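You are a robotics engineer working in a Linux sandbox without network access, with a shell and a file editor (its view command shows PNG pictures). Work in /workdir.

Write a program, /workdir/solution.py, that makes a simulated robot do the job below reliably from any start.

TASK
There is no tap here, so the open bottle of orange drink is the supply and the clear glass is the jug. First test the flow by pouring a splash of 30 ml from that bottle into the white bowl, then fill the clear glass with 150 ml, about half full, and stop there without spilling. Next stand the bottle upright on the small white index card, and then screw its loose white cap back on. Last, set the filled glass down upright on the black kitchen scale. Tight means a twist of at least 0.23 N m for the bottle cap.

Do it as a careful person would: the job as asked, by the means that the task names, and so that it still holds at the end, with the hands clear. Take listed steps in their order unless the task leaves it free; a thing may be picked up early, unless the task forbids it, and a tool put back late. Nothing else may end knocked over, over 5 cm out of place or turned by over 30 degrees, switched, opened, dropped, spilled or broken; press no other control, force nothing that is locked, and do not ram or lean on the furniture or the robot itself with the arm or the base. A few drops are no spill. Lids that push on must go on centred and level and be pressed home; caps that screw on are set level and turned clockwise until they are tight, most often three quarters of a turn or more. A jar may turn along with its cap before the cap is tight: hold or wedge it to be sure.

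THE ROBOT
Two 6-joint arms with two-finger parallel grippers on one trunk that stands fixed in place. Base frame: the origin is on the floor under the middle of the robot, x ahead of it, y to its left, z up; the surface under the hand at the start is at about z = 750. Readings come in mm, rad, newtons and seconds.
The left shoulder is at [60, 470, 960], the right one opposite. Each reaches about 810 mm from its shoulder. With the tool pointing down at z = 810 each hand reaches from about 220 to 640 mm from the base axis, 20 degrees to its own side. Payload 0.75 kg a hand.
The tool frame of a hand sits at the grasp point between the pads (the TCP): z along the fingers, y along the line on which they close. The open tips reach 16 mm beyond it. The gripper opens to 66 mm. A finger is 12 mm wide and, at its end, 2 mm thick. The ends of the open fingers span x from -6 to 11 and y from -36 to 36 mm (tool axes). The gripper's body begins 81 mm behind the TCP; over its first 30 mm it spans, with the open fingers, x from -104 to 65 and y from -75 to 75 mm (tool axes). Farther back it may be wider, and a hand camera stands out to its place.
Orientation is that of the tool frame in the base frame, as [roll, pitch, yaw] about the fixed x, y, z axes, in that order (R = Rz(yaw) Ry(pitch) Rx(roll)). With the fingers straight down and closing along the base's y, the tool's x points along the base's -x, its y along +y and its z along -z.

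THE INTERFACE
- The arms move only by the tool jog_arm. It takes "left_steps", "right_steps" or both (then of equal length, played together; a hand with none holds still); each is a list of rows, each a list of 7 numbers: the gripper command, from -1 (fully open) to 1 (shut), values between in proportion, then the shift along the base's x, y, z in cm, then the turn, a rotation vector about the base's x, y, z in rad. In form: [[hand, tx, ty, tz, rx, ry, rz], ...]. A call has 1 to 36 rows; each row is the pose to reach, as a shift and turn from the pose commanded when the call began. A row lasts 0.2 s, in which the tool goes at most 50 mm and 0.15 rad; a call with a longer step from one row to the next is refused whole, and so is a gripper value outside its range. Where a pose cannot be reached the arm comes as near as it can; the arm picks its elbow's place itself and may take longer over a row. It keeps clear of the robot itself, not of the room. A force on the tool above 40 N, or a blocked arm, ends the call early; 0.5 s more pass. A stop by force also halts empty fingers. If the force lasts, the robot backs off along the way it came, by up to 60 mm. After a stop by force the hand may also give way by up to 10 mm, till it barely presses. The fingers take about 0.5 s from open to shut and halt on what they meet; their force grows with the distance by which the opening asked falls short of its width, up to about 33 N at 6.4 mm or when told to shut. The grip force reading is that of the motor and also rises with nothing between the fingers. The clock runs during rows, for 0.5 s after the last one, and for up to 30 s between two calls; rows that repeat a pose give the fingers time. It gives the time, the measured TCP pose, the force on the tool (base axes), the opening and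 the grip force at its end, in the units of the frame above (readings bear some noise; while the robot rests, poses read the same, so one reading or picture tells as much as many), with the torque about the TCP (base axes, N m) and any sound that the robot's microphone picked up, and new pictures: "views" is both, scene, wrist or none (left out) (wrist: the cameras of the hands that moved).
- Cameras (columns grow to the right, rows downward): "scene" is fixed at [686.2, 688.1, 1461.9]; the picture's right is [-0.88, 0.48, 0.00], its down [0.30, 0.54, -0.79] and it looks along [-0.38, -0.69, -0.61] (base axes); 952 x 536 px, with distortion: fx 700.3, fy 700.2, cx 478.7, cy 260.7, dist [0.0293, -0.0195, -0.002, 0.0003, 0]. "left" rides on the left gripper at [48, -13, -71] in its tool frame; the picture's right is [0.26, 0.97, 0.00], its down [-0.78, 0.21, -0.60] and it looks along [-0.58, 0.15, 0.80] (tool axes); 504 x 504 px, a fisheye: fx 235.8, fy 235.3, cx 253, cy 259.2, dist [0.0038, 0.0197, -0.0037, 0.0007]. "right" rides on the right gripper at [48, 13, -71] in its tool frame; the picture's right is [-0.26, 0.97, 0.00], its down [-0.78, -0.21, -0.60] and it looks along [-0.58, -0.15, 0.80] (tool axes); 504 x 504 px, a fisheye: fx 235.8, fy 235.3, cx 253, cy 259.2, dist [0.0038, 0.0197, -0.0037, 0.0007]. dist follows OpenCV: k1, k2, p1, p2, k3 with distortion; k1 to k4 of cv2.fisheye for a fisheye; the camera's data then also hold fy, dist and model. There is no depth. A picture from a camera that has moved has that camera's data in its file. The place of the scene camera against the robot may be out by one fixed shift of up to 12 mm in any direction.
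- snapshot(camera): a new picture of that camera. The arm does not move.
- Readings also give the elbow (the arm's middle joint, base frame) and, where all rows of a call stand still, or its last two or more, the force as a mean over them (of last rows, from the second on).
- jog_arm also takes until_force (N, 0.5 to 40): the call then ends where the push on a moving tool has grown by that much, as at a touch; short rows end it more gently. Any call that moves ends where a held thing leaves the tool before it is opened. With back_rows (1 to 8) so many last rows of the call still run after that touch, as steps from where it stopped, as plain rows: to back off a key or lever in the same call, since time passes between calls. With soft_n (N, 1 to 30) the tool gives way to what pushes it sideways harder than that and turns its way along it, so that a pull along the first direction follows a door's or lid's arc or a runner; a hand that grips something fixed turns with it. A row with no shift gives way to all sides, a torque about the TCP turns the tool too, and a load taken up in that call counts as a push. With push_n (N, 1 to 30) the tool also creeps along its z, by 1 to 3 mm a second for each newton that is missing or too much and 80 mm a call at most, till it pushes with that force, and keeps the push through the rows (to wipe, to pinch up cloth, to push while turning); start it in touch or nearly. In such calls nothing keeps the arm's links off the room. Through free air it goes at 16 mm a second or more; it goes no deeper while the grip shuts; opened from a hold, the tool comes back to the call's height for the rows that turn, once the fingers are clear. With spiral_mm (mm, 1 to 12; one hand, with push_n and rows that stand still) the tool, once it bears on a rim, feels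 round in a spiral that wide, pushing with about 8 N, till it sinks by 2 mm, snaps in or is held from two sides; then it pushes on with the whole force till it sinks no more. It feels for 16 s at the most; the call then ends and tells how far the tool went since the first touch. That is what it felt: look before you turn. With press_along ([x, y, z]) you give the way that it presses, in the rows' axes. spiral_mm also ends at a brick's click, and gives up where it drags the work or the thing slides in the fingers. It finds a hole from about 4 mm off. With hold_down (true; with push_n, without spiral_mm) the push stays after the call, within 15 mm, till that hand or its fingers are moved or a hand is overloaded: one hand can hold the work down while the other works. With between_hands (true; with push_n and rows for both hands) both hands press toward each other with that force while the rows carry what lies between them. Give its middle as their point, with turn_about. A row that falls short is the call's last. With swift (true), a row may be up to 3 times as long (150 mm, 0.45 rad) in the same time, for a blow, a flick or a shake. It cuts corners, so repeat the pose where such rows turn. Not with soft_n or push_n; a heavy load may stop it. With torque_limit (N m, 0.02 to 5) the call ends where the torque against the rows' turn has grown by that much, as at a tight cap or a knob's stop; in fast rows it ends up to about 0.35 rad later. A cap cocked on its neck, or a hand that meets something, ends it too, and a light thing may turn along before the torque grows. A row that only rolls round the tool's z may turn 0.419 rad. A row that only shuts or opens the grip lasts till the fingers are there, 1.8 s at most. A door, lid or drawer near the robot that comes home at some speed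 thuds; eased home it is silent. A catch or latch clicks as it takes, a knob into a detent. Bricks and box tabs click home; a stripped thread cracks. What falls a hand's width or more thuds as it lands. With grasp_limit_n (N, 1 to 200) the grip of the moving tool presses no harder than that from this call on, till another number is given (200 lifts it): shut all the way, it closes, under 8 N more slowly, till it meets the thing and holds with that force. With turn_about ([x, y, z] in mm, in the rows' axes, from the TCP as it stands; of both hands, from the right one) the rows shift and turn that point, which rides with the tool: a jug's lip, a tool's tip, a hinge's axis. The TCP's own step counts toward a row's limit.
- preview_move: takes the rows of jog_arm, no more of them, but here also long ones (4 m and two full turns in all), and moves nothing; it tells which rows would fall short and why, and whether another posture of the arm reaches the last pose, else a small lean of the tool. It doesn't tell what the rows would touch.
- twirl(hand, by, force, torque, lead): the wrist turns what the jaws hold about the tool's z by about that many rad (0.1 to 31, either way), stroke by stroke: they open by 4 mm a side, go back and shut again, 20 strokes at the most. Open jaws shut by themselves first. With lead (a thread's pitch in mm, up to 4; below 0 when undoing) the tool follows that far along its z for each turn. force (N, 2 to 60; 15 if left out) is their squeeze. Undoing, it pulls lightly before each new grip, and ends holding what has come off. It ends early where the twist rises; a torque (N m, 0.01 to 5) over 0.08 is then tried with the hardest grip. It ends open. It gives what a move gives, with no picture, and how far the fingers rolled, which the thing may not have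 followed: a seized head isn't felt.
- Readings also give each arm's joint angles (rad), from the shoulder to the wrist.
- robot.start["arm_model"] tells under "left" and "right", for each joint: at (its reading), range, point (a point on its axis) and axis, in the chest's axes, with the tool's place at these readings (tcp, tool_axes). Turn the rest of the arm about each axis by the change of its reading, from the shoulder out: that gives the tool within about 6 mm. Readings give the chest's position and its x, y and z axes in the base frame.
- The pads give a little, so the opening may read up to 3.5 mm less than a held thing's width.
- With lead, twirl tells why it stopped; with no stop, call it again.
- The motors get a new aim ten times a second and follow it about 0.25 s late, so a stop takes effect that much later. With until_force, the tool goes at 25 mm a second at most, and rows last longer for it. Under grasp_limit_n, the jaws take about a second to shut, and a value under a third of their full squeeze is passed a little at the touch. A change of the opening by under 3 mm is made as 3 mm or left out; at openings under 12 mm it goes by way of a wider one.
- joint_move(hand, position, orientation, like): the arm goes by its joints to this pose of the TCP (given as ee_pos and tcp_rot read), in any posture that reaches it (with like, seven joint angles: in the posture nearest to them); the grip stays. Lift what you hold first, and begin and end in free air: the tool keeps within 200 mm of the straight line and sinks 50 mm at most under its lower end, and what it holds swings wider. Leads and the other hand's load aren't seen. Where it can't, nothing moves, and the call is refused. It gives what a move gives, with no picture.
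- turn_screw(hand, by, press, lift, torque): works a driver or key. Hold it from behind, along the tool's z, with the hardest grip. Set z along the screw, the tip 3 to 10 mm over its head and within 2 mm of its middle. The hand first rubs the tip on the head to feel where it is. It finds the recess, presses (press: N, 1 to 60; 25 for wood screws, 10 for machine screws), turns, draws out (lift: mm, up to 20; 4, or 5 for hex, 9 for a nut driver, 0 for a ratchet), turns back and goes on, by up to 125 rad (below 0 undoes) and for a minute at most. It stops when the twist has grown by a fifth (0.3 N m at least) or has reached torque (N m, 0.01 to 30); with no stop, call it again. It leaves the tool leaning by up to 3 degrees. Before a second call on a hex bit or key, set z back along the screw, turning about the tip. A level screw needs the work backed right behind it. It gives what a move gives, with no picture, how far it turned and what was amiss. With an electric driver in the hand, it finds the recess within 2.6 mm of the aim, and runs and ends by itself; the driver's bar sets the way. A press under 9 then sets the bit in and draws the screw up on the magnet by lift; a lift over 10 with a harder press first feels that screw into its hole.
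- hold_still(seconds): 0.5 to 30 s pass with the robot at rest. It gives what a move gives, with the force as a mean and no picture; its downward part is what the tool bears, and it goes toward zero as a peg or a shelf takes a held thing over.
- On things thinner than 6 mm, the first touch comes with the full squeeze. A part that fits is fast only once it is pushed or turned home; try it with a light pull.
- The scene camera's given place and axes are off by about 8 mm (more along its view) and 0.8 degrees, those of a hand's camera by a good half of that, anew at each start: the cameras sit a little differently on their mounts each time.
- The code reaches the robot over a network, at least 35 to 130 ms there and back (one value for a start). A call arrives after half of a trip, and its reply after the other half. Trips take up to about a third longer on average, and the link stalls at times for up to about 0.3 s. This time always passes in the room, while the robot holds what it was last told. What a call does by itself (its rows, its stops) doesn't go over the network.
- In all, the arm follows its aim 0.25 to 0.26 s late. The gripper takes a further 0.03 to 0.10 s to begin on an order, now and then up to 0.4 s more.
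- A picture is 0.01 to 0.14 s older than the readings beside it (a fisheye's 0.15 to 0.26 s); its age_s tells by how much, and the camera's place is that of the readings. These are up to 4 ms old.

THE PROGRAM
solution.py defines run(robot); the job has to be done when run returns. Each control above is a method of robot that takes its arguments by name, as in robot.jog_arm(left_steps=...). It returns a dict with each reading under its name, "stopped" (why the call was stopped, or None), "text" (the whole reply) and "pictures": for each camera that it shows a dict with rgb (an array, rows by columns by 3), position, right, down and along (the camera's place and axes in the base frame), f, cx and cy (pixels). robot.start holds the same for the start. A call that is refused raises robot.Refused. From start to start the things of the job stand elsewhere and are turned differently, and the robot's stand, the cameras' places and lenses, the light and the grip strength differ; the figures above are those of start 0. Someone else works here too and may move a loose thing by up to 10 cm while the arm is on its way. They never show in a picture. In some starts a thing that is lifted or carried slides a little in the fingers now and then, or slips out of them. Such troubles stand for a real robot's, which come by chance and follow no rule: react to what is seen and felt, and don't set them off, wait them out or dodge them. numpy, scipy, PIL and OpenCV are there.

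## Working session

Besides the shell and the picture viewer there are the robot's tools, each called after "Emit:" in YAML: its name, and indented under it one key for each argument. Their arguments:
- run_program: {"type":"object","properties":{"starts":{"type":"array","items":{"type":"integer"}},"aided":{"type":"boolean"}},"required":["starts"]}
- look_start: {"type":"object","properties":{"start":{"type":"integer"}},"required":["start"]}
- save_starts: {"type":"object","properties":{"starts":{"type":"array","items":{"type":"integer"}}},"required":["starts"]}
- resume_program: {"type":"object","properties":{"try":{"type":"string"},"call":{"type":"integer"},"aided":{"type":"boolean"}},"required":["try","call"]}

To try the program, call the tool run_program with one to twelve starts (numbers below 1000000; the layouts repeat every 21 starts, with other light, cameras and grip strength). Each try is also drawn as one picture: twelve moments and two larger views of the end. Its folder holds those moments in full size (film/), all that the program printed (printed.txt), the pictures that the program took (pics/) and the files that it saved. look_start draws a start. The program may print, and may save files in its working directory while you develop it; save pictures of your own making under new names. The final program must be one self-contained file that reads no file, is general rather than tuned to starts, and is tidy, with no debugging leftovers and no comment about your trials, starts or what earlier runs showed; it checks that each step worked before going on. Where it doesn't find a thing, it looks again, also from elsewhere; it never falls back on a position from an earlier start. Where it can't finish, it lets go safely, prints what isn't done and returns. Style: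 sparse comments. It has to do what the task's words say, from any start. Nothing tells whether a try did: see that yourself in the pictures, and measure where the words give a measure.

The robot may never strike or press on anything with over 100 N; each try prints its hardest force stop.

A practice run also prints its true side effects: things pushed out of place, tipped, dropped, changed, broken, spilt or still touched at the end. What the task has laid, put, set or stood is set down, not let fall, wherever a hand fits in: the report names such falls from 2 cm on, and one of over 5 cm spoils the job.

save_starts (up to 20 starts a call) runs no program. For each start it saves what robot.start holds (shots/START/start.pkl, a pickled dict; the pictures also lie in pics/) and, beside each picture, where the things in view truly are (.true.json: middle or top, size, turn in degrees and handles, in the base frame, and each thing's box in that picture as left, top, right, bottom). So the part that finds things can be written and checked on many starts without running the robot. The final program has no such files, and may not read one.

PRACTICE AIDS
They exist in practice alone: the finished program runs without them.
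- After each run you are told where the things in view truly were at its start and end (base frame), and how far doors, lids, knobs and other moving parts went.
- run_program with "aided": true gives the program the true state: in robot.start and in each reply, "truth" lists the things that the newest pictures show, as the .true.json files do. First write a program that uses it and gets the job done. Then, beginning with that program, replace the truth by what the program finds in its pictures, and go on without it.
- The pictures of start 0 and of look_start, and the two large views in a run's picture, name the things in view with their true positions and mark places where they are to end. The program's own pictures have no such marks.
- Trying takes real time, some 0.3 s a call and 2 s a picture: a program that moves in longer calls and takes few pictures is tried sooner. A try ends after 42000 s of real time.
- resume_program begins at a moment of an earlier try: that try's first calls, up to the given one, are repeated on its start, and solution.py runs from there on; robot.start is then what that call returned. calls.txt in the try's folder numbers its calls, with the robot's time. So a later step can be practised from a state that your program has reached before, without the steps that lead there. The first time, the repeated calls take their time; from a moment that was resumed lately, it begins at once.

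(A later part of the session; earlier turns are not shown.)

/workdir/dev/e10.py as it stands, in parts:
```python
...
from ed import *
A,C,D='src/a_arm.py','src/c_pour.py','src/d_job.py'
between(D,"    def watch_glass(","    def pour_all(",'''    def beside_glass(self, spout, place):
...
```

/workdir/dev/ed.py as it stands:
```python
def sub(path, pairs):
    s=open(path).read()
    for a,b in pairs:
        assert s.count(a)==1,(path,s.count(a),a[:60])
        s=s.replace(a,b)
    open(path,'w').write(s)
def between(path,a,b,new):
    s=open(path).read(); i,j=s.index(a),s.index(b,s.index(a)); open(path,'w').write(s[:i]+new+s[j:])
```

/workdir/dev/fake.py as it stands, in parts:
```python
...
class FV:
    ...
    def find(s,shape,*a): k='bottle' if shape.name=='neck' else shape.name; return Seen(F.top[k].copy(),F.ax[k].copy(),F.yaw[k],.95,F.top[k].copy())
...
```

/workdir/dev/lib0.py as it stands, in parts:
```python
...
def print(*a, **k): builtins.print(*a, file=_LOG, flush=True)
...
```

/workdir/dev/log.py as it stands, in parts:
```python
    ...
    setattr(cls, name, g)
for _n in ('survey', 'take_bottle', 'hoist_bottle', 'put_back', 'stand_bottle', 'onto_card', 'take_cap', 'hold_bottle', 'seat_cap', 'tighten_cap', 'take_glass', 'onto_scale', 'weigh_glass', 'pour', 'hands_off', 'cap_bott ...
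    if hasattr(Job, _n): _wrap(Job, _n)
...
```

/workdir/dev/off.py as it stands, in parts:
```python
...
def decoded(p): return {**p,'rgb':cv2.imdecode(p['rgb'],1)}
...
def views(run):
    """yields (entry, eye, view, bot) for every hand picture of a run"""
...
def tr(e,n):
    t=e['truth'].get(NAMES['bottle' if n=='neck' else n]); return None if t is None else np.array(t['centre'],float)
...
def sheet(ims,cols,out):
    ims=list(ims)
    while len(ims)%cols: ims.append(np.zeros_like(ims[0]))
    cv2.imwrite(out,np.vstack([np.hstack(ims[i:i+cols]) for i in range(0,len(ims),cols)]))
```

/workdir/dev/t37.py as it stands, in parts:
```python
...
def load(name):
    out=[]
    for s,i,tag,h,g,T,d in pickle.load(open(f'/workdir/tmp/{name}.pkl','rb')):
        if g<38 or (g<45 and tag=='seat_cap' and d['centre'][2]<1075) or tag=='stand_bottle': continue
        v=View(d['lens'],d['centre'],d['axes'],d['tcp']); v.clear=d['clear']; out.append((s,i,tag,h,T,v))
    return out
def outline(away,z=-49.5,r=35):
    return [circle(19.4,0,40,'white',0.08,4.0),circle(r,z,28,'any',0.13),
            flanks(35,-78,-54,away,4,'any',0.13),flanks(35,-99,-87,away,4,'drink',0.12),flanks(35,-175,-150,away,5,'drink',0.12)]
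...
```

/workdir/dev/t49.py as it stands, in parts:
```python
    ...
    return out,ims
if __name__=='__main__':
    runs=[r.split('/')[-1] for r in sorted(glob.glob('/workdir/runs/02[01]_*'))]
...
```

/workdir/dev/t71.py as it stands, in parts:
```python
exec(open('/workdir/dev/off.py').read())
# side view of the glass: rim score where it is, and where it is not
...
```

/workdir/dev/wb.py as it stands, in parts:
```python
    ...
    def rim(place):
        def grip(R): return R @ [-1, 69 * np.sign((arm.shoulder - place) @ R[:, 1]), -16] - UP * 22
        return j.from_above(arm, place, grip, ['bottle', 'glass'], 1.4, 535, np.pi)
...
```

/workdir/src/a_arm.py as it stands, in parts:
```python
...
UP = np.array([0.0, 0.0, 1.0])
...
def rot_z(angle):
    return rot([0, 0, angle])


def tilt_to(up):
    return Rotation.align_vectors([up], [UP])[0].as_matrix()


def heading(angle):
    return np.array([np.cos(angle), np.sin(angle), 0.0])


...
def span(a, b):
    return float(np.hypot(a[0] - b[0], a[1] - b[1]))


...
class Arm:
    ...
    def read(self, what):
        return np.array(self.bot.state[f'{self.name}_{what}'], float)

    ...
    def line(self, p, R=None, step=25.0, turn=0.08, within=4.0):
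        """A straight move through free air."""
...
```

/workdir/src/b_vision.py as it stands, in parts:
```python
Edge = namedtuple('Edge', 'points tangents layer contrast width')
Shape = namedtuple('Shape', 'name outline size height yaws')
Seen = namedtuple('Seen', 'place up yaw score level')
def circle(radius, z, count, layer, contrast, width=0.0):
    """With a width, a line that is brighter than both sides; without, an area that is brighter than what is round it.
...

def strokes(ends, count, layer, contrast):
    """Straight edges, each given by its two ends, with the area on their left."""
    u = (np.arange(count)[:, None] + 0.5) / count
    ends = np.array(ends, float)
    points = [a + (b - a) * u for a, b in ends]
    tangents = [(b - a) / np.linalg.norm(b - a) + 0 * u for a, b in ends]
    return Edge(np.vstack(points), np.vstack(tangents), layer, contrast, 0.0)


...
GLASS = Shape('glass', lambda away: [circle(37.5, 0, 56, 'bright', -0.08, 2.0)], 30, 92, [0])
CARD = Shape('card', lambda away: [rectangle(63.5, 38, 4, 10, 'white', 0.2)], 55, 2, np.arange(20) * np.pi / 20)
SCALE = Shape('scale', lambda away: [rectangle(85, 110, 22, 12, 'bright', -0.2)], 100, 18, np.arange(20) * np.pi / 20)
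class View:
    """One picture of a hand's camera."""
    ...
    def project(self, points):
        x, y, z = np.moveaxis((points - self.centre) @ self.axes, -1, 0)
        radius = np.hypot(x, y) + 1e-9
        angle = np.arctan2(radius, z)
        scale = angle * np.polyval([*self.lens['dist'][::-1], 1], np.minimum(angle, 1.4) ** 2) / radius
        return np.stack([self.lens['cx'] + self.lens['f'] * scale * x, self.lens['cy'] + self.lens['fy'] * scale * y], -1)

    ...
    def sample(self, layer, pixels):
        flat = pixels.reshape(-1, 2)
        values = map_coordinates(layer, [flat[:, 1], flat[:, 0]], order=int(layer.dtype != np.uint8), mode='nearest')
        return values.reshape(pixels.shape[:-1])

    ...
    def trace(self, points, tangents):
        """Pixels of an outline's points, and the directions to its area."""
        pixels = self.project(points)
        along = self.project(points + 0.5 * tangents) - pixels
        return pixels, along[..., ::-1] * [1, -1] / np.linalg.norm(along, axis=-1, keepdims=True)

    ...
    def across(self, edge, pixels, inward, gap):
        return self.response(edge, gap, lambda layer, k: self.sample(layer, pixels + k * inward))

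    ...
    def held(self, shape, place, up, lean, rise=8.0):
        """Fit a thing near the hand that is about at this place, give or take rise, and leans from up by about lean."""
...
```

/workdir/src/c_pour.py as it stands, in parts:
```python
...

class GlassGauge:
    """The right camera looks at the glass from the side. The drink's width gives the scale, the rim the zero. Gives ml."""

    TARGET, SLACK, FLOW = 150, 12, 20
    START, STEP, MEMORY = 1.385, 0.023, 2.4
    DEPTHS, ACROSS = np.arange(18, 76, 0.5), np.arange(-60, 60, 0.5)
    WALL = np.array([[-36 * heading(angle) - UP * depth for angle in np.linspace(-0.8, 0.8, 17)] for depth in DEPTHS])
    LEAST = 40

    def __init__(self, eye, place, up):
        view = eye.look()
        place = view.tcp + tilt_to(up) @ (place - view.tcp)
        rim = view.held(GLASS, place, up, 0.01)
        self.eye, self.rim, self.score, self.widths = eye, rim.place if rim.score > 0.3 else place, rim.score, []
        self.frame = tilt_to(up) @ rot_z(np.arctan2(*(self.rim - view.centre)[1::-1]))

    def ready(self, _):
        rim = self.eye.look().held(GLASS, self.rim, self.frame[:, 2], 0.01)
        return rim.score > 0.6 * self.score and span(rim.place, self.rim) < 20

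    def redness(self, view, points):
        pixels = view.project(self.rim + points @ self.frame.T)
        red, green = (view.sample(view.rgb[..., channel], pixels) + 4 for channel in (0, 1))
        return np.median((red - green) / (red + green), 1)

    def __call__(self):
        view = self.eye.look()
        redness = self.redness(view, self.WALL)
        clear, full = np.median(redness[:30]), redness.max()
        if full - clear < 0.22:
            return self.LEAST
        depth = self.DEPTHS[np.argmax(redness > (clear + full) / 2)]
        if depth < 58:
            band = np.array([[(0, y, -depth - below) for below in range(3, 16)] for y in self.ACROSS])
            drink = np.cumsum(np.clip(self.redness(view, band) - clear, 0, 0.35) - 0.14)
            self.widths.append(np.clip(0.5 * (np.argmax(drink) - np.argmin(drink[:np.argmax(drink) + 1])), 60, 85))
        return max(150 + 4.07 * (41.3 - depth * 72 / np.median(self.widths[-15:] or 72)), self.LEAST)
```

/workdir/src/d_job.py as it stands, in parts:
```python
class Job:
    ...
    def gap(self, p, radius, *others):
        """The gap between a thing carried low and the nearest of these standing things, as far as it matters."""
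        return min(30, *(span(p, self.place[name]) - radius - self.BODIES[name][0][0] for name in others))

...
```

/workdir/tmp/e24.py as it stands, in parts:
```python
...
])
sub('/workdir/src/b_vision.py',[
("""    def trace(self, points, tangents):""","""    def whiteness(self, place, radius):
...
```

```bash
cd /workdir; cat > dev/t73.py <<'E'
exec(open('/workdir/dev/off.py').read())
# cache the glass gauge's views
TRUE={57:None,58:None,59:150,60:141,61:131,62:138,66:109,67:133,69:140,72:150,73:136}
out={}
for run in sys.argv[2:]:
    d=dict(G=[],B=[]); prev=None
    for e,eye,v,b in views(run):
        def slim(v): return dict(lens={k:(cv2.imencode('.png',x)[1] if k=='rgb' else x) for k,x in v.lens.items()},centre=v.centre,axes=v.axes,tcp=v.tcp,clear=np.packbits(v.clear),t=e['t'],i=e['i'],truth={n:tr(e,n) for n in ('glass','bowl','bottle')},R=eye.arm.R)
        if e['tag']=='watch_glass' and eye.arm.name=='right':
            if v.tcp[2]>860: s=v.find(GLASS,tr(e,'glass'),55); d['seen']=tuple(s)
            else: d['init']=slim(v)
        if e['tag']=='GG': d['G'].append(slim(v))
        if e['tag']=='GB': d['B'].append(slim(v))
    out[run]=d
pickle.dump(out,open(sys.argv[1],'wb'))
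E
(python3 dev/t73.py tmp/g1.pkl 027_start{57,58,59,60,61} &) ; python3 dev/t73.py tmp/g2.pkl 027_start{62,66,67,69,72,73}; sleep 5
cat > dev/g0.py <<'E'
exec(open('/workdir/dev/off.py').read())
TRUEG={57:None,58:None,59:150,60:141,61:131,62:138,66:109,67:133,69:140,72:150,73:136}
TRUEB={57:None,58:None,59:27,60:25,61:21,62:28,66:20,67:25,69:28,72:29,73:27}
D={}
for f in sorted(glob.glob('/workdir/tmp/g[0-9].pkl')): D.update({int(k.split('start')[1]):v for k,v in pickle.load(open(f,'rb')).items()})
def mk(s):
    v=View(decoded(s['lens']),s['centre'],s['axes'],s['tcp']); v.clear=np.unpackbits(s['clear'])[:504*504].reshape(504,504); return v
class FE:
    def __init__(s,v): s.v=v
    def look(s): return s.v
def gauge(n):
    d=D[n]; seen=Seen(*d['seen']); e=FE(mk(d['init'])); return GlassGauge(e,seen.level,seen.up),e
def rect(v,g,k=3):
    y,z=np.meshgrid(np.arange(55,-55,-1/k),np.arange(25,-110,-1/k)); P=g.rim+np.stack([0*y,y,z],-1)@g.frame.T
    uv=v.project(P).astype(np.float32); return cv2.remap(np.ascontiguousarray(v.lens['rgb'][:,:,::-1]),uv[...,0],uv[...,1],cv2.INTER_CUBIC)
E
cat > dev/t74.py <<'E'
exec(open('/workdir/dev/g0.py').read())
ims=[]
for n in D:
    g,e=gauge(n)
    for s in D[n]['G'][-15:]: e.v=mk(s); ml=g()
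    im=rect(e.v,g); red=g.redness(e.v,g.WALL); clear,full=np.median(red[:30]),red.max(); depth=g.DEPTHS[np.argmax(red>(clear+full)/2)]
    print(n,TRUEG[n],'ml %.0f'%ml,'depth',depth,'w',np.median(g.widths),'score %.2f'%g.score,'dist %.0f'%span(g.rim,e.v.centre),'cam',(g.frame.T@(e.v.centre-g.rim)).round(),'clear %.2f full %.2f'%(clear,full))
    for z in (0,-depth,-92): cv2.line(im,(0,int((25-z)*3)),(30,int((25-z)*3)),(0,255,0),1)
    cv2.putText(im,f'{n} true {TRUEG[n]} {ml:.0f}',(3,14),0,.5,(0,255,255),1); ims.append(im)
sheet(ims,6,'/workdir/view/g.png')
E
python3 dev/t74.py
```

```text
57 None ml 146 depth 50.0 w 85.0 score 0.42 dist 225 cam [-225.   -5.  -40.] clear 0.02 full 0.53
58 None ml 150 depth 40.5 w 70.5 score 0.57 dist 179 cam [-179.    2.  -34.] clear 0.02 full 0.50
59 150 ml 158 depth 40.0 w 73.0 score 0.33 dist 268 cam [-268.   -0.  -33.] clear 0.02 full 0.47
60 141 ml 155 depth 39.5 w 71.0 score 0.54 dist 169 cam [-170.   -1.  -29.] clear 0.10 full 0.69
61 131 ml 139 depth 43.0 w 70.5 score 0.48 dist 172 cam [-173.   -1.  -26.] clear 0.02 full 0.49
62 138 ml 141 depth 45.0 w 74.5 score 0.56 dist 189 cam [-189.   -2.  -39.] clear 0.01 full 0.49
66 109 ml 151 depth 48.5 w 85.0 score 0.31 dist 237 cam [-236.   -0.  -35.] clear 0.03 full 0.48
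67 133 ml 143 depth 39.5 w 66.0 score 0.52 dist 170 cam [-171.    1.  -24.] clear 0.02 full 0.48
69 140 ml 154 depth 36.5 w 65.0 score 0.49 dist 157 cam [-158.   -1.  -27.] clear 0.02 full 0.49
72 150 ml 144 depth 41.5 w 70.0 score 0.50 dist 169 cam [-170.   -1.  -38.] clear 0.02 full 0.56
73 136 ml 156 depth 39.5 w 71.5 score 0.55 dist 164 cam [-166.    1.  -35.] clear 0.01 full 0.67
```

View /workdir/view/g.png

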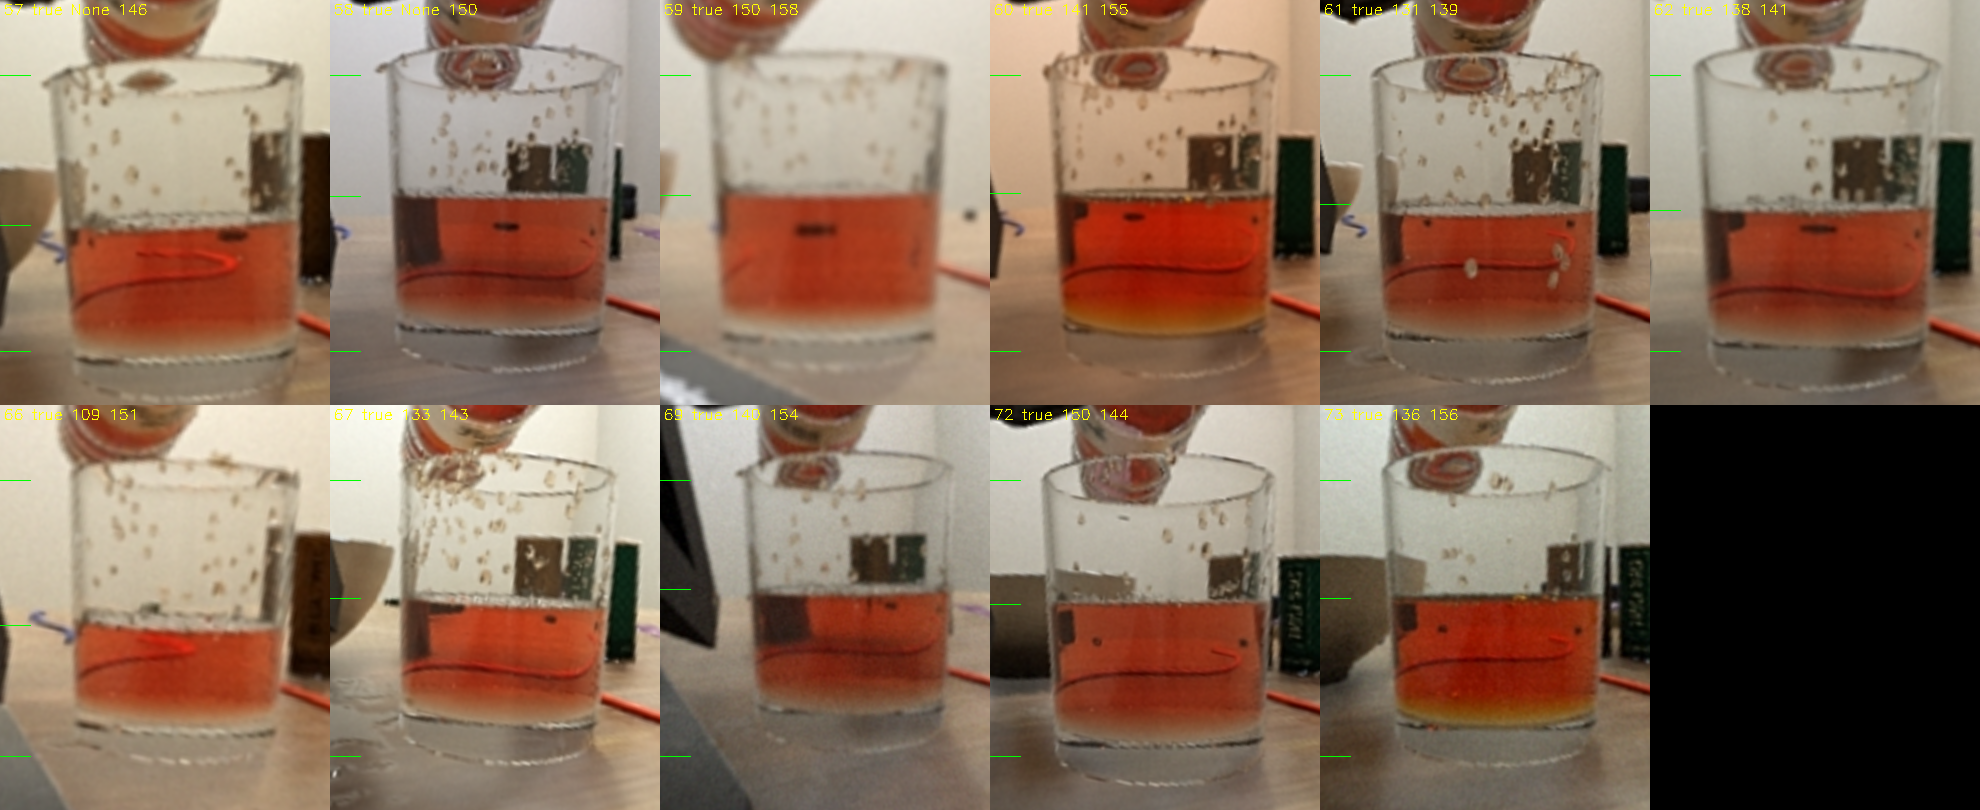

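```bash
cd /workdir; (python3 dev/t73.py tmp/g3.pkl 024_start{0,1,2,4,7,8} &) ; python3 dev/t73.py tmp/g4.pkl 024_start{9,11,12,19,20,25}; sleep 6; cat > dev/t75.py <<'E'
exec(open('/workdir/dev/g0.py').read())
ims=[]
for n in D:
    g,e=gauge(n); seen=Seen(*D[n]['seen']); g.rim=e.v.tcp+tilt_to(seen.up)@(seen.level-e.v.tcp)
    im=rect(e.v,g,2.2)
    for z in (0,-92): cv2.line(im,(0,int((25-z)*2.2)),(20,int((25-z)*2.2)),(0,255,0),1)
    cv2.putText(im,f'{n} d{span(g.rim,e.v.centre):.0f}',(3,14),0,.5,(0,0,255),1); ims.append(im)
sheet(ims,8,'/workdir/view/g.png')
E
python3 dev/t75.py
```

```text
(no output)
```

View /workdir/view/g.png

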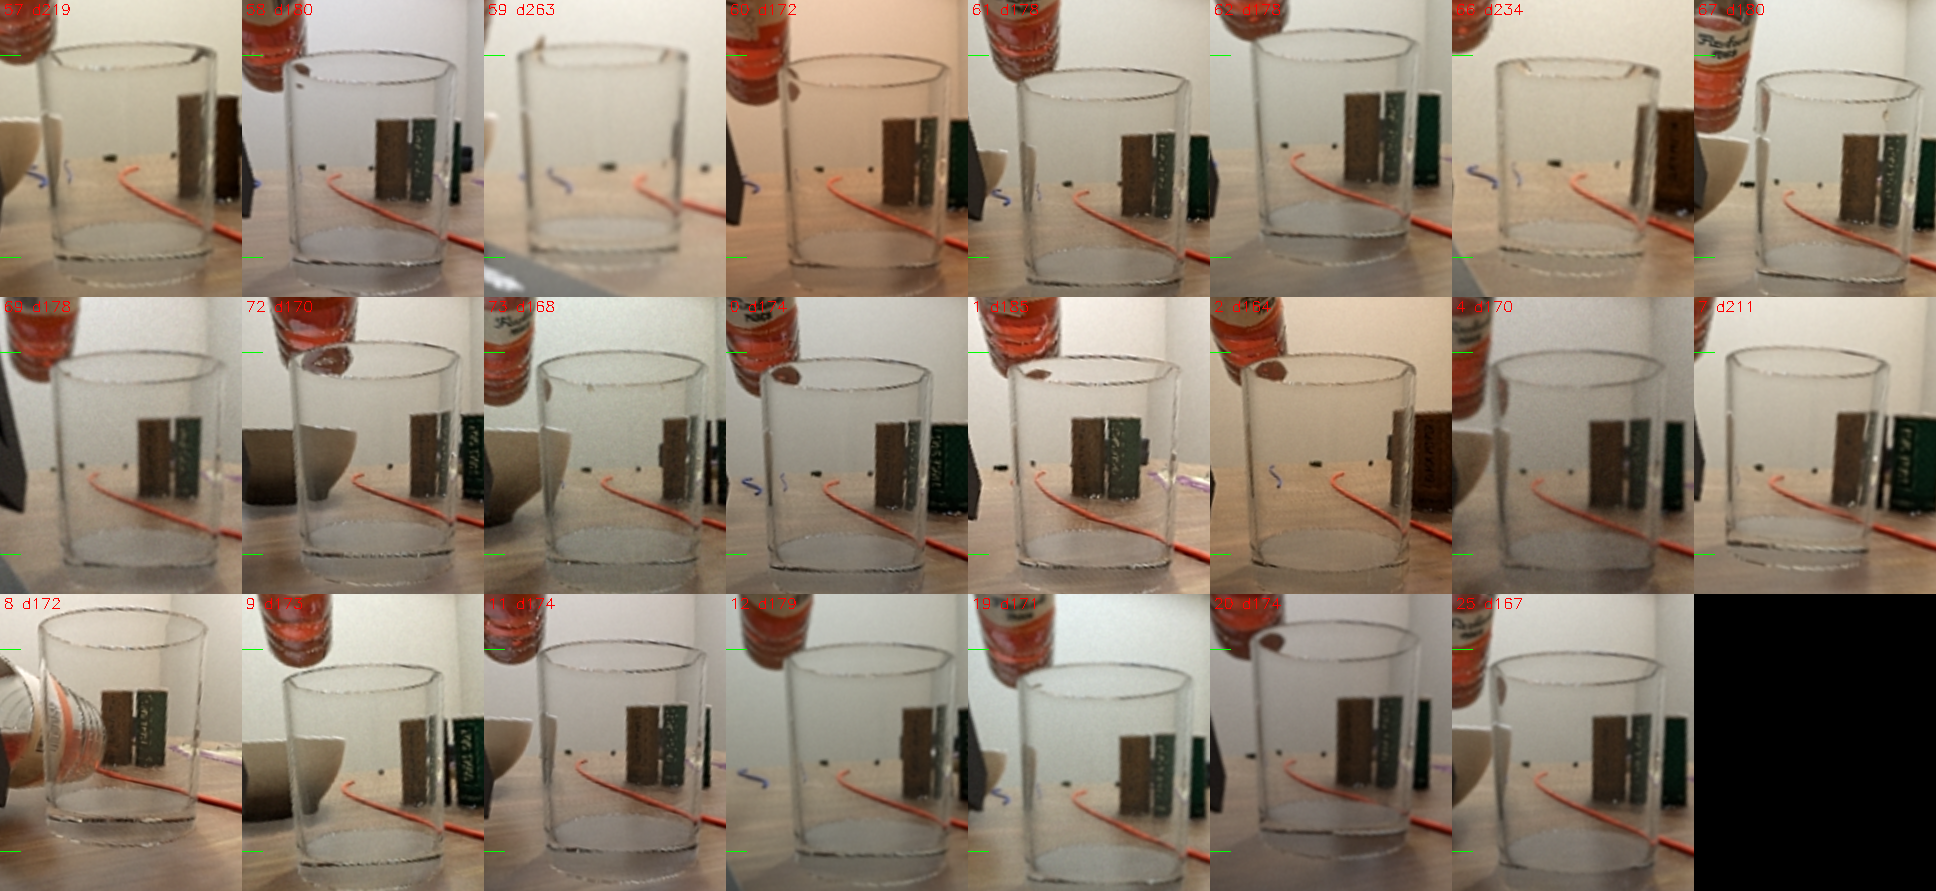

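```bash
cd /workdir; cat > dev/e11.py <<'E'
import sys; sys.path.insert(0,'/workdir/dev')
from ed import *
B,C='src/b_vision.py','src/c_pour.py'
sub(B,[("""def strokes(ends""",'''def near_arc(edge):
    near = edge.points[:, 0] < 0.55 * edge.points[:, 0].min()
    return edge._replace(points=edge.points[near], tangents=edge.tangents[near])


def strokes(ends'''),
("CARD = Shape(","""GLASS_FROM_SIDE = GLASS._replace(outline=lambda away: [*GLASS.outline(away), near_arc(circle(35, -77, 96, 'bright', -0.08, 2.0))])
CARD = Shape(""")])
s=open(C).read(); s=s[:s.index('class GlassGauge')]+'''class GlassGauge:
    """The right camera looks at the glass from the side, to see the drink's height between floor and rim. Gives ml."""

    TARGET, SLACK, FLOW = 150, 8, 20
    START, STEP, MEMORY = 1.385, 0.023, 2.4
    DEPTHS = np.arange(12, 72, 0.25)
    WALL = np.array([[-36 * heading(angle) - UP * depth for angle in np.linspace(-0.8, 0.8, 17)] for depth in DEPTHS])
    LEAST = 40

    def __init__(self, eye, place, up):
        view = eye.look()
        place = view.tcp + tilt_to(up) @ (place - view.tcp)
        facing = rot_z(np.arctan2(*(place - view.centre)[1::-1]))
        frame, grid = tilt_to(up) @ facing, np.arange(-28, 28.1)
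        places = place + np.stack(np.meshgrid(grid[16:41:4], grid[::2], grid), -1).reshape(-1, 3) @ frame.T
        match = 0
        for edge in GLASS_FROM_SIDE.outline(0):
            pixels, inward = view.trace(places[:, None] + edge.points[::2] @ frame.T, edge.tangents[::2] @ frame.T)
            match = match + np.clip(view.across(edge, pixels, inward, 3.0), 0, 1).mean(1)
        self.eye, self.seen = eye, view.held(GLASS_FROM_SIDE, places[np.argmax(match)], up, 0.02)
        self.wall = self.seen.place + self.WALL @ (tilt_to(self.seen.up) @ facing).T

    def ready(self, _):
        seen = self.eye.look().held(GLASS_FROM_SIDE, self.seen.place, self.seen.up, 0.02)
        return seen.score > 0.6 * self.seen.score and span(seen.place, self.seen.place) < 15

    def __call__(self):
        view = self.eye.look()
        red, green = (view.sample(view.rgb[..., channel], view.project(self.wall)) + 4 for channel in (0, 1))
        redness = np.median((red - green) / (red + green), 1)
        clear, full = np.median(redness[:60]), redness.max()
        if full - clear < 0.22:
            return self.LEAST
        return max(150 + 3.9 * (38.5 - self.DEPTHS[np.argmax(redness > (clear + full) / 2)]), self.LEAST)
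'''
open(C,'w').write(s)
E
python3 dev/e11.py; cat > dev/t76.py <<'E'
exec(open('/workdir/dev/g0.py').read())
import time
ims=[]
for n in D:
    t0=time.process_time(); g,e=gauge(n); t0=time.process_time()-t0; seen=Seen(*D[n]['seen']); v=e.v; pl=v.tcp+tilt_to(seen.up)@(seen.level-v.tcp)
    fr=tilt_to(g.seen.up)@rot_z(np.arctan2(*(pl-v.centre)[1::-1])); g.rim,g.frame=g.seen.place,fr
    im=rect(v,g,2.2)
    for ed in GLASS_FROM_SIDE.outline(0):
        c=(v.centre-g.rim)@fr
        for p in ed.points[::2]:
            q=c+(p-c)*(-c[0]/(p[0]-c[0])); cv2.circle(im,(int(round((55-q[1])*2.2)),int(round((25-q[2])*2.2))),1,(0,255,0),-1)
    e.v=mk(D[n]['G'][0]); rd=g.ready(0); s2=e.v.held(GLASS_FROM_SIDE,g.seen.place,g.seen.up,.02)
    ml=[]
    for s in D[n]['G'][-2:]: e.v=mk(s); ml.append(g())
    print(n,'score %.2f'%g.seen.score,'shift',((g.rim-pl)@fr).round(1),'lean',np.degrees(g.seen.up-seen.up)[:2].round(1),'ready',rd,'%.2f'%s2.score,(s2.place-g.rim).round(1),'ml',np.round(ml),TRUEG.get(n),'%.1fs'%t0)
    cv2.putText(im,f'{n}',(3,14),0,.5,(0,0,255),1); ims.append(im)
sheet(ims,8,'/workdir/view/g.png')
E
python3 dev/t76.py
```

```text
57 score 0.43 shift [-13.1   3.6  -3.8] lean [-2.3 -0.1] ready True 0.44 [ 5.  -6.9 -1.9] ml [130. 130.] None 0.4s
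58 score 0.51 shift [-2.8 -1.6 -7.8] lean [1.  0.2] ready True 0.48 [ 2.5 -2.9  0.4] ml [142. 142.] None 0.4s
59 score 0.37 shift [-13.6   3.7  -4.2] lean [ 0.2 -0.6] ready True 0.34 [1.4 2.5 0.6] ml [163. 163.] 150 0.4s
60 score 0.50 shift [-0.1 -5.3 -8.9] lean [0.3 1.2] ready True 0.43 [ 0.8  0.4 -0.2] ml [142. 142.] 141 0.4s
61 score 0.50 shift [ -5.7  -6.9 -15.1] lean [1.7 0.7] ready True 0.48 [ 3.6 -0.6 -0.6] ml [130. 130.] 131 0.4s
62 score 0.52 shift [1.1 1.8 3.4] lean [ 0.6 -0.9] ready True 0.50 [ 4.8 -3.3  0. ] ml [134. 135.] 138 0.4s
66 score 0.41 shift [ 2.9  0.  -7.8] lean [ 0.6 -1.3] ready True 0.41 [-1.1 -5.8  1.1] ml [116. 116.] 109 0.4s
67 score 0.59 shift [  1.5 -13.3 -15.1] lean [ 2.6 -0. ] ready True 0.49 [ 3.5 -2.2  1.1] ml [132. 132.] 133 0.4s
69 score 0.42 shift [-3.9 -5.9 -8.7] lean [ 0.7 -0.3] ready True 0.43 [ 3.2 -3.4  1.3] ml [140. 141.] 140 0.4s
72 score 0.54 shift [-1.9 -3.5 -5.8] lean [-0.   0.2] ready True 0.51 [ 1.6 -0.4 -0.5] ml [141. 141.] 150 0.4s
73 score 0.52 shift [ 0.9 -5.9 -9.5] lean [-0.7  1. ] ready True 0.45 [ 0.2 -0.9 -0.2] ml [140. 140.] 136 0.4s
0 score 0.56 shift [  1.    2.6 -11.8] lean [0.3 2.1] ready True 0.48 [ 1.7  0.2 -0.8] ml [40 40] None 0.4s
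1 score 0.56 shift [ -5.4  -1.6 -10.1] lean [ 1.8 -0.2] ready True 0.52 [ 4.5 -0.9 -0.1] ml [40 40] None 0.4s
2 score 0.44 shift [-2.   1.8 -9. ] lean [ 0.7 -0.2] ready True 0.46 [-0.2  0.9 -0. ] ml [40 40] None 0.4s
4 score 0.46 shift [ -5.7  -2.9 -10.7] lean [ 0.  -0.5] ready True 0.42 [ 1.3 -1.7  0.7] ml [40 40] None 0.4s
7 score 0.49 shift [-1.4  1.2 -6.3] lean [ 1.2 -2.1] ready True 0.50 [-3.8 -0.1 -0.1] ml [40 40] None 0.4sTraceback (most recent call last):
  File "/workdir/dev/t76.py", line 12, in <module>
    e.v=mk(D[n]['G'][0]); rd=g.ready(0); s2=e.v.held(GLASS_FROM_SIDE,g.seen.place,g.seen.up,.02)
           ~~~~~~~~~^^^
IndexError: list index out of range
```

View /workdir/view/g.png

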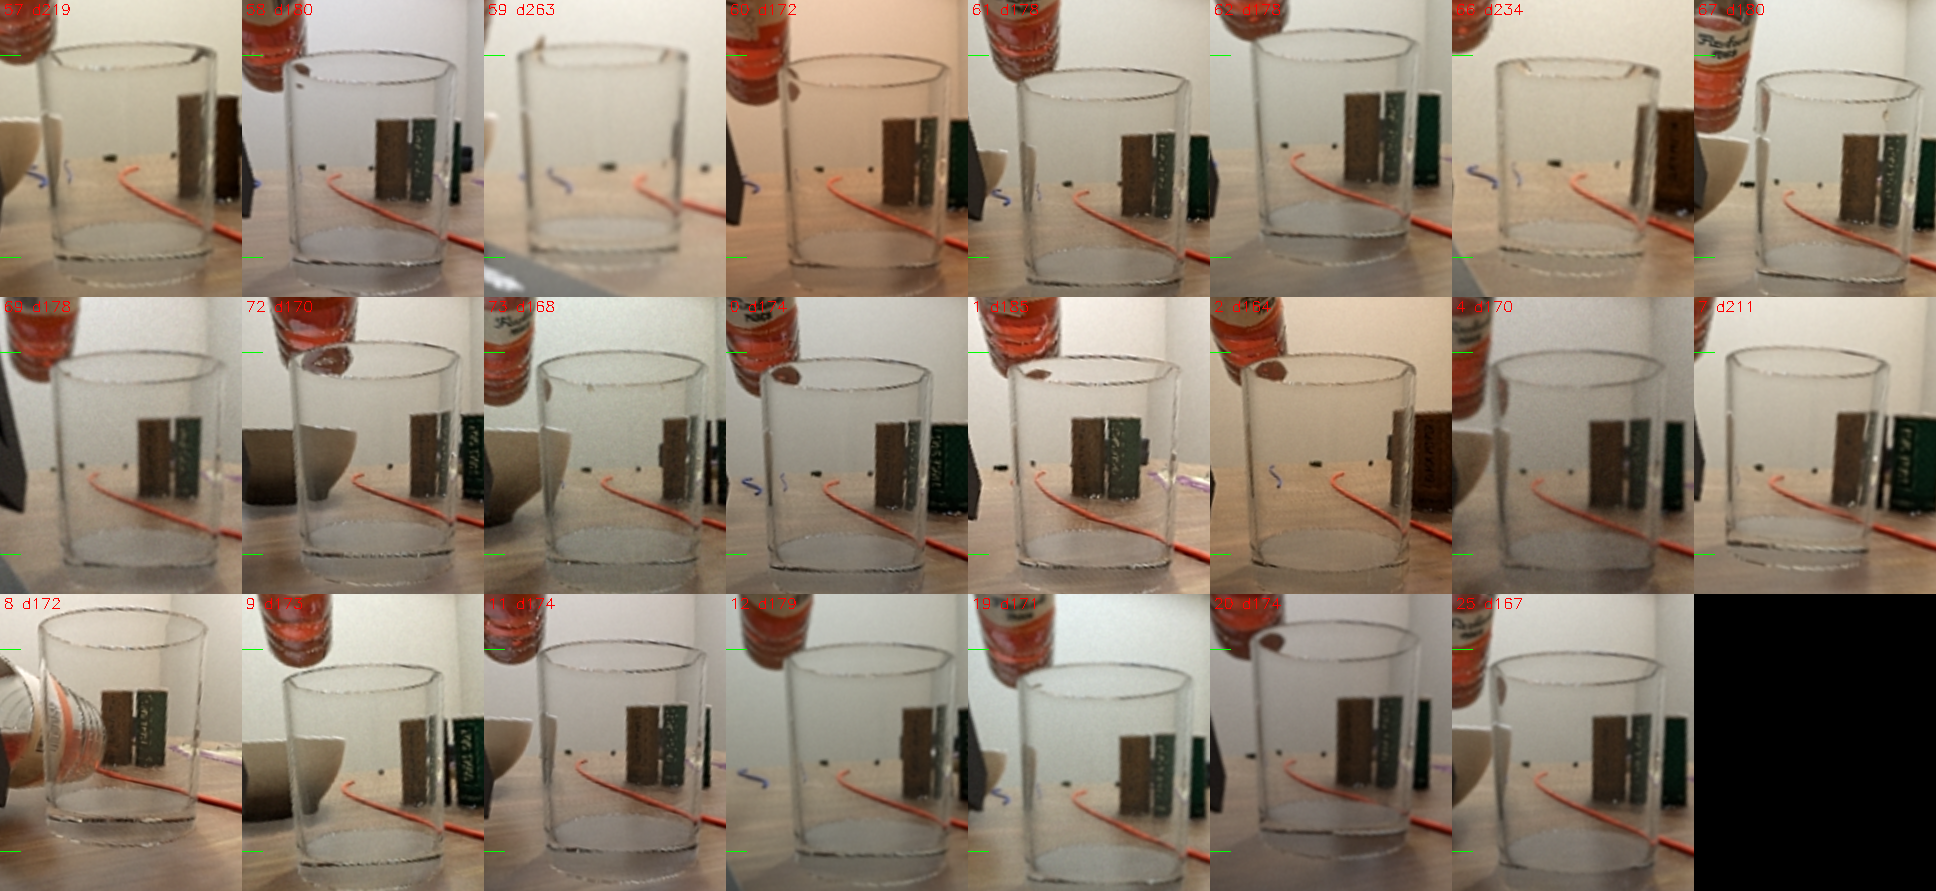

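```bash
cd /workdir; sed -i "s/e.v=mk(D\[n\]\['G'\]\[0\])/e.v=mk((D[n]['G']+[D[n]['init']])[0])/; s/im=rect(v,g,2.2)/im=rect(mk(D[n]['G'][-1]) if n>50 else v,g,2.2)/" dev/t76.py; python3 dev/t76.py | tail -7
```

```text
8 score 0.54 shift [-1.4 -2.5  6.6] lean [-0.7 -2.3] ready True 0.56 [-0.1  0.1  0.1] ml [] None 0.4s
9 score 0.45 shift [-10.1  -3.1  -5.5] lean [-0.8 -0.8] ready False 0.44 [ 6.8 15.9 -6.4] ml [40 40] None 0.4s
11 score 0.54 shift [-0.9 -9.6 -4.7] lean [ 0.5 -0.1] ready True 0.53 [ 0.2 -1.  -0.8] ml [40 40] None 0.4s
12 score 0.52 shift [-1.6 -6.7 -6.8] lean [-0.1  0.8] ready True 0.44 [ 0.7 -0.4  0. ] ml [40 40] None 0.4s
19 score 0.49 shift [ -3.3  -5.  -16.8] lean [1.7 1.9] ready True 0.42 [ 3.1 -2.   1.5] ml [40 40] None 0.4s
20 score 0.53 shift [-1.3  0.6  1.3] lean [-0.1 -1.2] ready True 0.50 [ 3.9 -4.3 -0.5] ml [40 40] None 0.4s
25 score 0.49 shift [ -4.9  -3.5 -11.4] lean [ 0.3 -0.6] ready True 0.46 [ 0.2 -1.1  0.7] ml [40 40] None 0.4s
```

View /workdir/view/g.png

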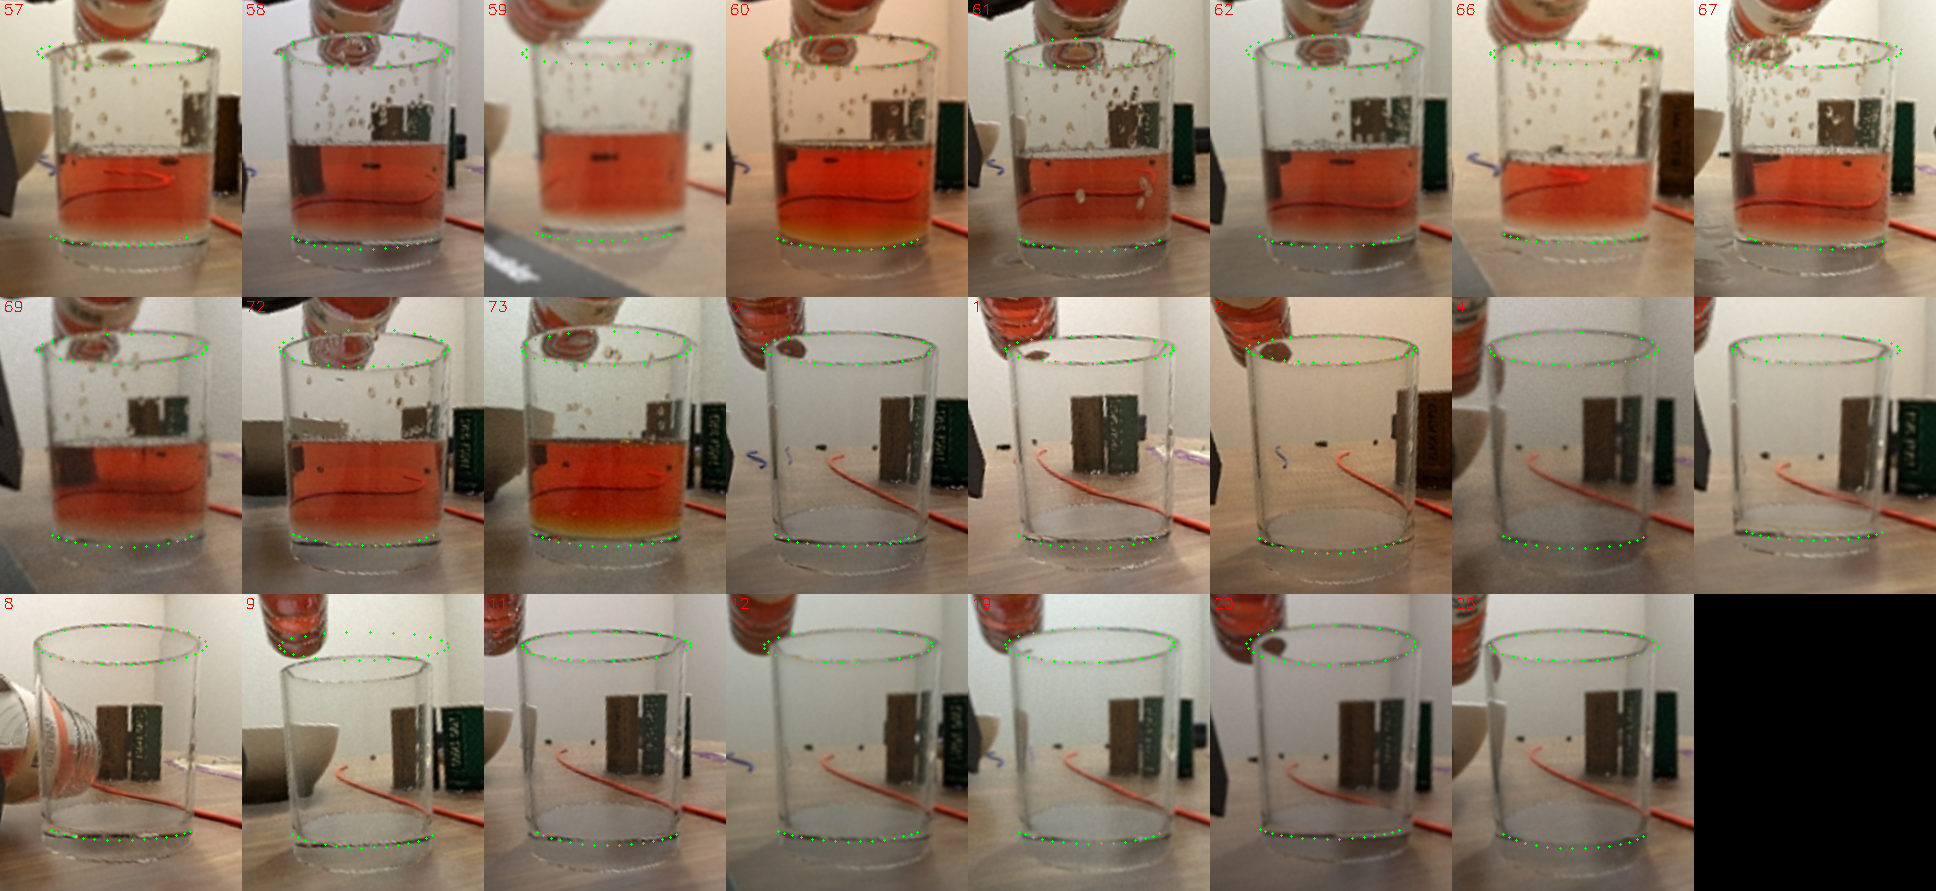

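```bash
cd /workdir; cat > dev/t77.py <<'E'
exec(open('/workdir/dev/g0.py').read())
def model(rr,fz,sag,cw,cf,near=0.5):
    rim=circle(rr,0,72,'bright',-.08,cw); rim=rim._replace(points=rim.points[np.abs(rim.points[:,1])<.93*rr],tangents=rim.tangents[np.abs(rim.points[:,1])<.93*rr])
    y=np.linspace(-27,27,30); fl=Edge(np.c_[-35+sag*(y/27)**2,y,0*y+fz],np.tile([0,-1.,0],(30,1)),'bright',cf,cw)
    return [rim,fl]
V={n:mk(D[n]['init']) for n in D}
def fit(n,edges):
    view=V[n]; seen=Seen(*D[n]['seen']); up=seen.up; place=view.tcp+tilt_to(up)@(seen.level-view.tcp)
    facing=rot_z(np.arctan2(*(place-view.centre)[1::-1])); frame,grid=tilt_to(up)@facing,np.arange(-28,28.1)
    places=place+np.stack(np.meshgrid(grid[7:50:3],grid[::4],grid),-1).reshape(-1,3)@frame.T; m=0
    for edge in edges:
        px,inw=view.trace(places[:,None]+edge.points[::2]@frame.T,edge.tangents[::2]@frame.T); m=m+np.clip(view.across(edge,px,inw,view.gap(edge,span(place,view.centre)-30)),0,1).sum(1)
    s=view.held(GLASS._replace(outline=lambda a:edges),places[np.argmax(m)],up,.02); return s,(s.place-place)@frame,tilt_to(s.up)@facing
def ml(n,s,fr,fz):
    out=[]
    for x in D[n]['G'][-2:]:
        v=mk(x); red,green=(v.sample(v.rgb[...,c],v.project(s.place+GlassGauge.WALL@fr.T))+4 for c in (0,1)); r=np.median((red-green)/(red+green),1)
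        out.append(300*(1+GlassGauge.DEPTHS[np.argmax(r>(np.median(r[:60])+r.max())/2)]/fz))
    return np.mean(out)
if __name__=='__main__':
  for P in eval(sys.argv[1]):
    R={n:fit(n,model(*P)) for n in D}; sh=np.array([r[1] for r in R.values()]); err=np.array([ml(n,R[n][0],R[n][2],P[1])-TRUEG[n] for n in D if TRUEG.get(n)])
    print(P,'score %.3f min %.2f'%(np.mean([r[0].score for r in R.values()]),min(r[0].score for r in R.values())),'along',sh[:,0].mean().round(1),sh[:,0].std().round(1),'err',err.round(),'sd %.1f'%err.std(),flush=True)
E
python3 dev/t77.py "[(37.5,-77,13,2,-.08),(37.5,-77,4,2,-.08),(37.5,-75,4,2,-.08),(37.5,-79,4,2,-.08),(38.5,-77,4,2,-.08)]" > tmp/a.txt & python3 dev/t77.py "[(37.5,-77,4,1,-.08),(37.5,-77,4,.3,-.08),(37.5,-77,0,1,-.08),(37.5,-77,8,1,-.08),(36.5,-77,4,1,-.08)]"; wait; cat tmp/a.txt
```

```text
(37.5, -77, 4, 1, -0.08) score 0.598 min 0.26 along -0.2 4.9 err [ 10.  -1.  -6.  -2.   3.  -3.  -1. -11.   3.] sd 5.5
(37.5, -77, 4, 0.3, -0.08) score 0.536 min 0.20 along -0.1 5.0 err [ 10.  -1.  -6.  -2.   2.  -3.  -1. -11.   3.] sd 5.5
(37.5, -77, 0, 1, -0.08) score 0.586 min 0.27 along 0.9 4.7 err [  9.  -2.  -7.  -3.   1.  -4.  -2. -12.   2.] sd 5.5
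(37.5, -77, 8, 1, -0.08) score 0.593 min 0.27 along -1.1 4.9 err [ 11.   0.  -5.  -1.   4.  -2.   0. -10.   4.] sd 5.5
(36.5, -77, 4, 1, -0.08) score 0.603 min 0.28 along -0.5 4.9 err [ 10.  -1.  -6.  -3.   3.  -3.  -2. -12.   2.] sd 5.7
(37.5, -77, 13, 2, -0.08) score 0.522 min 0.30 along -2.1 5.1 err [13.  1. -4. -2.  2. -2.  1. -9.  5.] sd 5.8
(37.5, -77, 4, 2, -0.08) score 0.549 min 0.29 along -0.8 5.9 err [ 10.   0.  -6.  -4.   0.  -2.  -0. -12.   3.] sd 5.6
(37.5, -75, 4, 2, -0.08) score 0.533 min 0.29 along -4.2 4.9 err [ 11.  -0.  -6.  -3.   2.  -2.   0. -11.   3.] sd 5.8
(37.5, -79, 4, 2, -0.08) score 0.564 min 0.33 along 3.5 4.9 err [  9.  -0.  -6.  -4.   3.  -2.  -0. -11.   3.] sd 5.6
(38.5, -77, 4, 2, -0.08) score 0.536 min 0.29 along -0.0 5.0 err [ 11.   0.  -5.  -3.   3.  -2.   0. -10.   4.] sd 5.6
```

```bash
cd /workdir; cat > dev/t78.py <<'E'
__name__='x'; exec(open('/workdir/dev/t77.py').read())
P=(37.5,-78,5,1,-.08)
for k in (None,0,5,-1):
    for n in D:
        if k is not None and len(D[n]['G'])>abs(k): V[n]=mk(D[n]['G'][k])
    R={n:fit(n,model(*P)) for n in D if n>50 or k in (None,0)}; err=np.array([ml(n,R[n][0],R[n][2],P[1])-TRUEG[n] for n in D if TRUEG.get(n)])
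    print(k,'err',err.round(),'sd %.1f'%err.std(),'scores',*['%d:%.2f'%(n,r[0].score) for n,r in R.items()],flush=True)
    print('   z',np.array([R[n][1][2] for n in D if TRUEG.get(n)]).round(1),'x',np.array([R[n][1][0] for n in D if TRUEG.get(n)]).round(1))
E
python3 dev/t78.py
```

```text
None err [ 10.  -1.  -6.  -2.   4.  -2.  -1. -11.   3.] sd 5.4 scores 57:0.49 58:0.72 59:0.28 60:0.58 61:0.68 62:0.63 66:0.36 67:0.74 69:0.54 72:0.63 73:0.68 0:0.74 1:0.70 2:0.51 4:0.50 7:0.61 8:0.74 9:0.69 11:0.69 12:0.61 19:0.58 20:0.64 25:0.53
   z [ -3.5  -8.1 -14.4   3.9  -6.8 -14.9  -8.2  -5.   -8.3] x [-7.9  2.4 -0.6  4.3  8.5  4.8 -1.1  1.4  3.3]
0 err [-1. -1. -2. -3. -0. -7. -3. -8.  1.] sd 2.8 scores 57:0.46 58:0.62 59:0.27 60:0.50 61:0.61 62:0.66 66:0.36 67:0.67 69:0.48 72:0.65 73:0.61 0:0.63 1:0.64 2:0.46 4:0.47 7:0.54 8:0.74 9:0.66 11:0.68 12:0.53 19:0.51 20:0.62 25:0.46
   z [ -0.2  -7.9 -15.4   4.6  -5.1 -13.6  -6.7  -5.6  -7.4] x [-16.5   1.9   0.2   4.3  -4.8   4.4  -1.5   2.1   1.5]
5 err [ 5.  1. -4. -4.  5. -4. -3. -4.  4.] sd 4.0 scores 57:0.45 58:0.59 59:0.23 60:0.47 61:0.59 62:0.55 66:0.32 67:0.64 69:0.43 72:0.71 73:0.60
   z [ -2.1  -8.5 -15.2   4.5  -7.4 -14.4  -7.6  -6.8  -8.4] x [-11.3   2.6   0.1   4.3   5.8   4.9  -0.1   2.4   1.2]
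-1 err [-117.  113.   -1.   -2.  145.  121.   -4.   -3.    2.] sd 78.2 scores 57:0.44 58:0.61 59:0.22 60:0.50 61:0.57 62:0.58 66:0.34 67:0.41 69:0.42 72:0.63 73:0.62
   z [ 29.3  28.6 -15.2   4.2  21.9  19.   -7.4  -6.7  -7.1] x [-5.6 14.9 -0.4  3.5 -9.6 11.9 -0.2  1.1  1.1]
```

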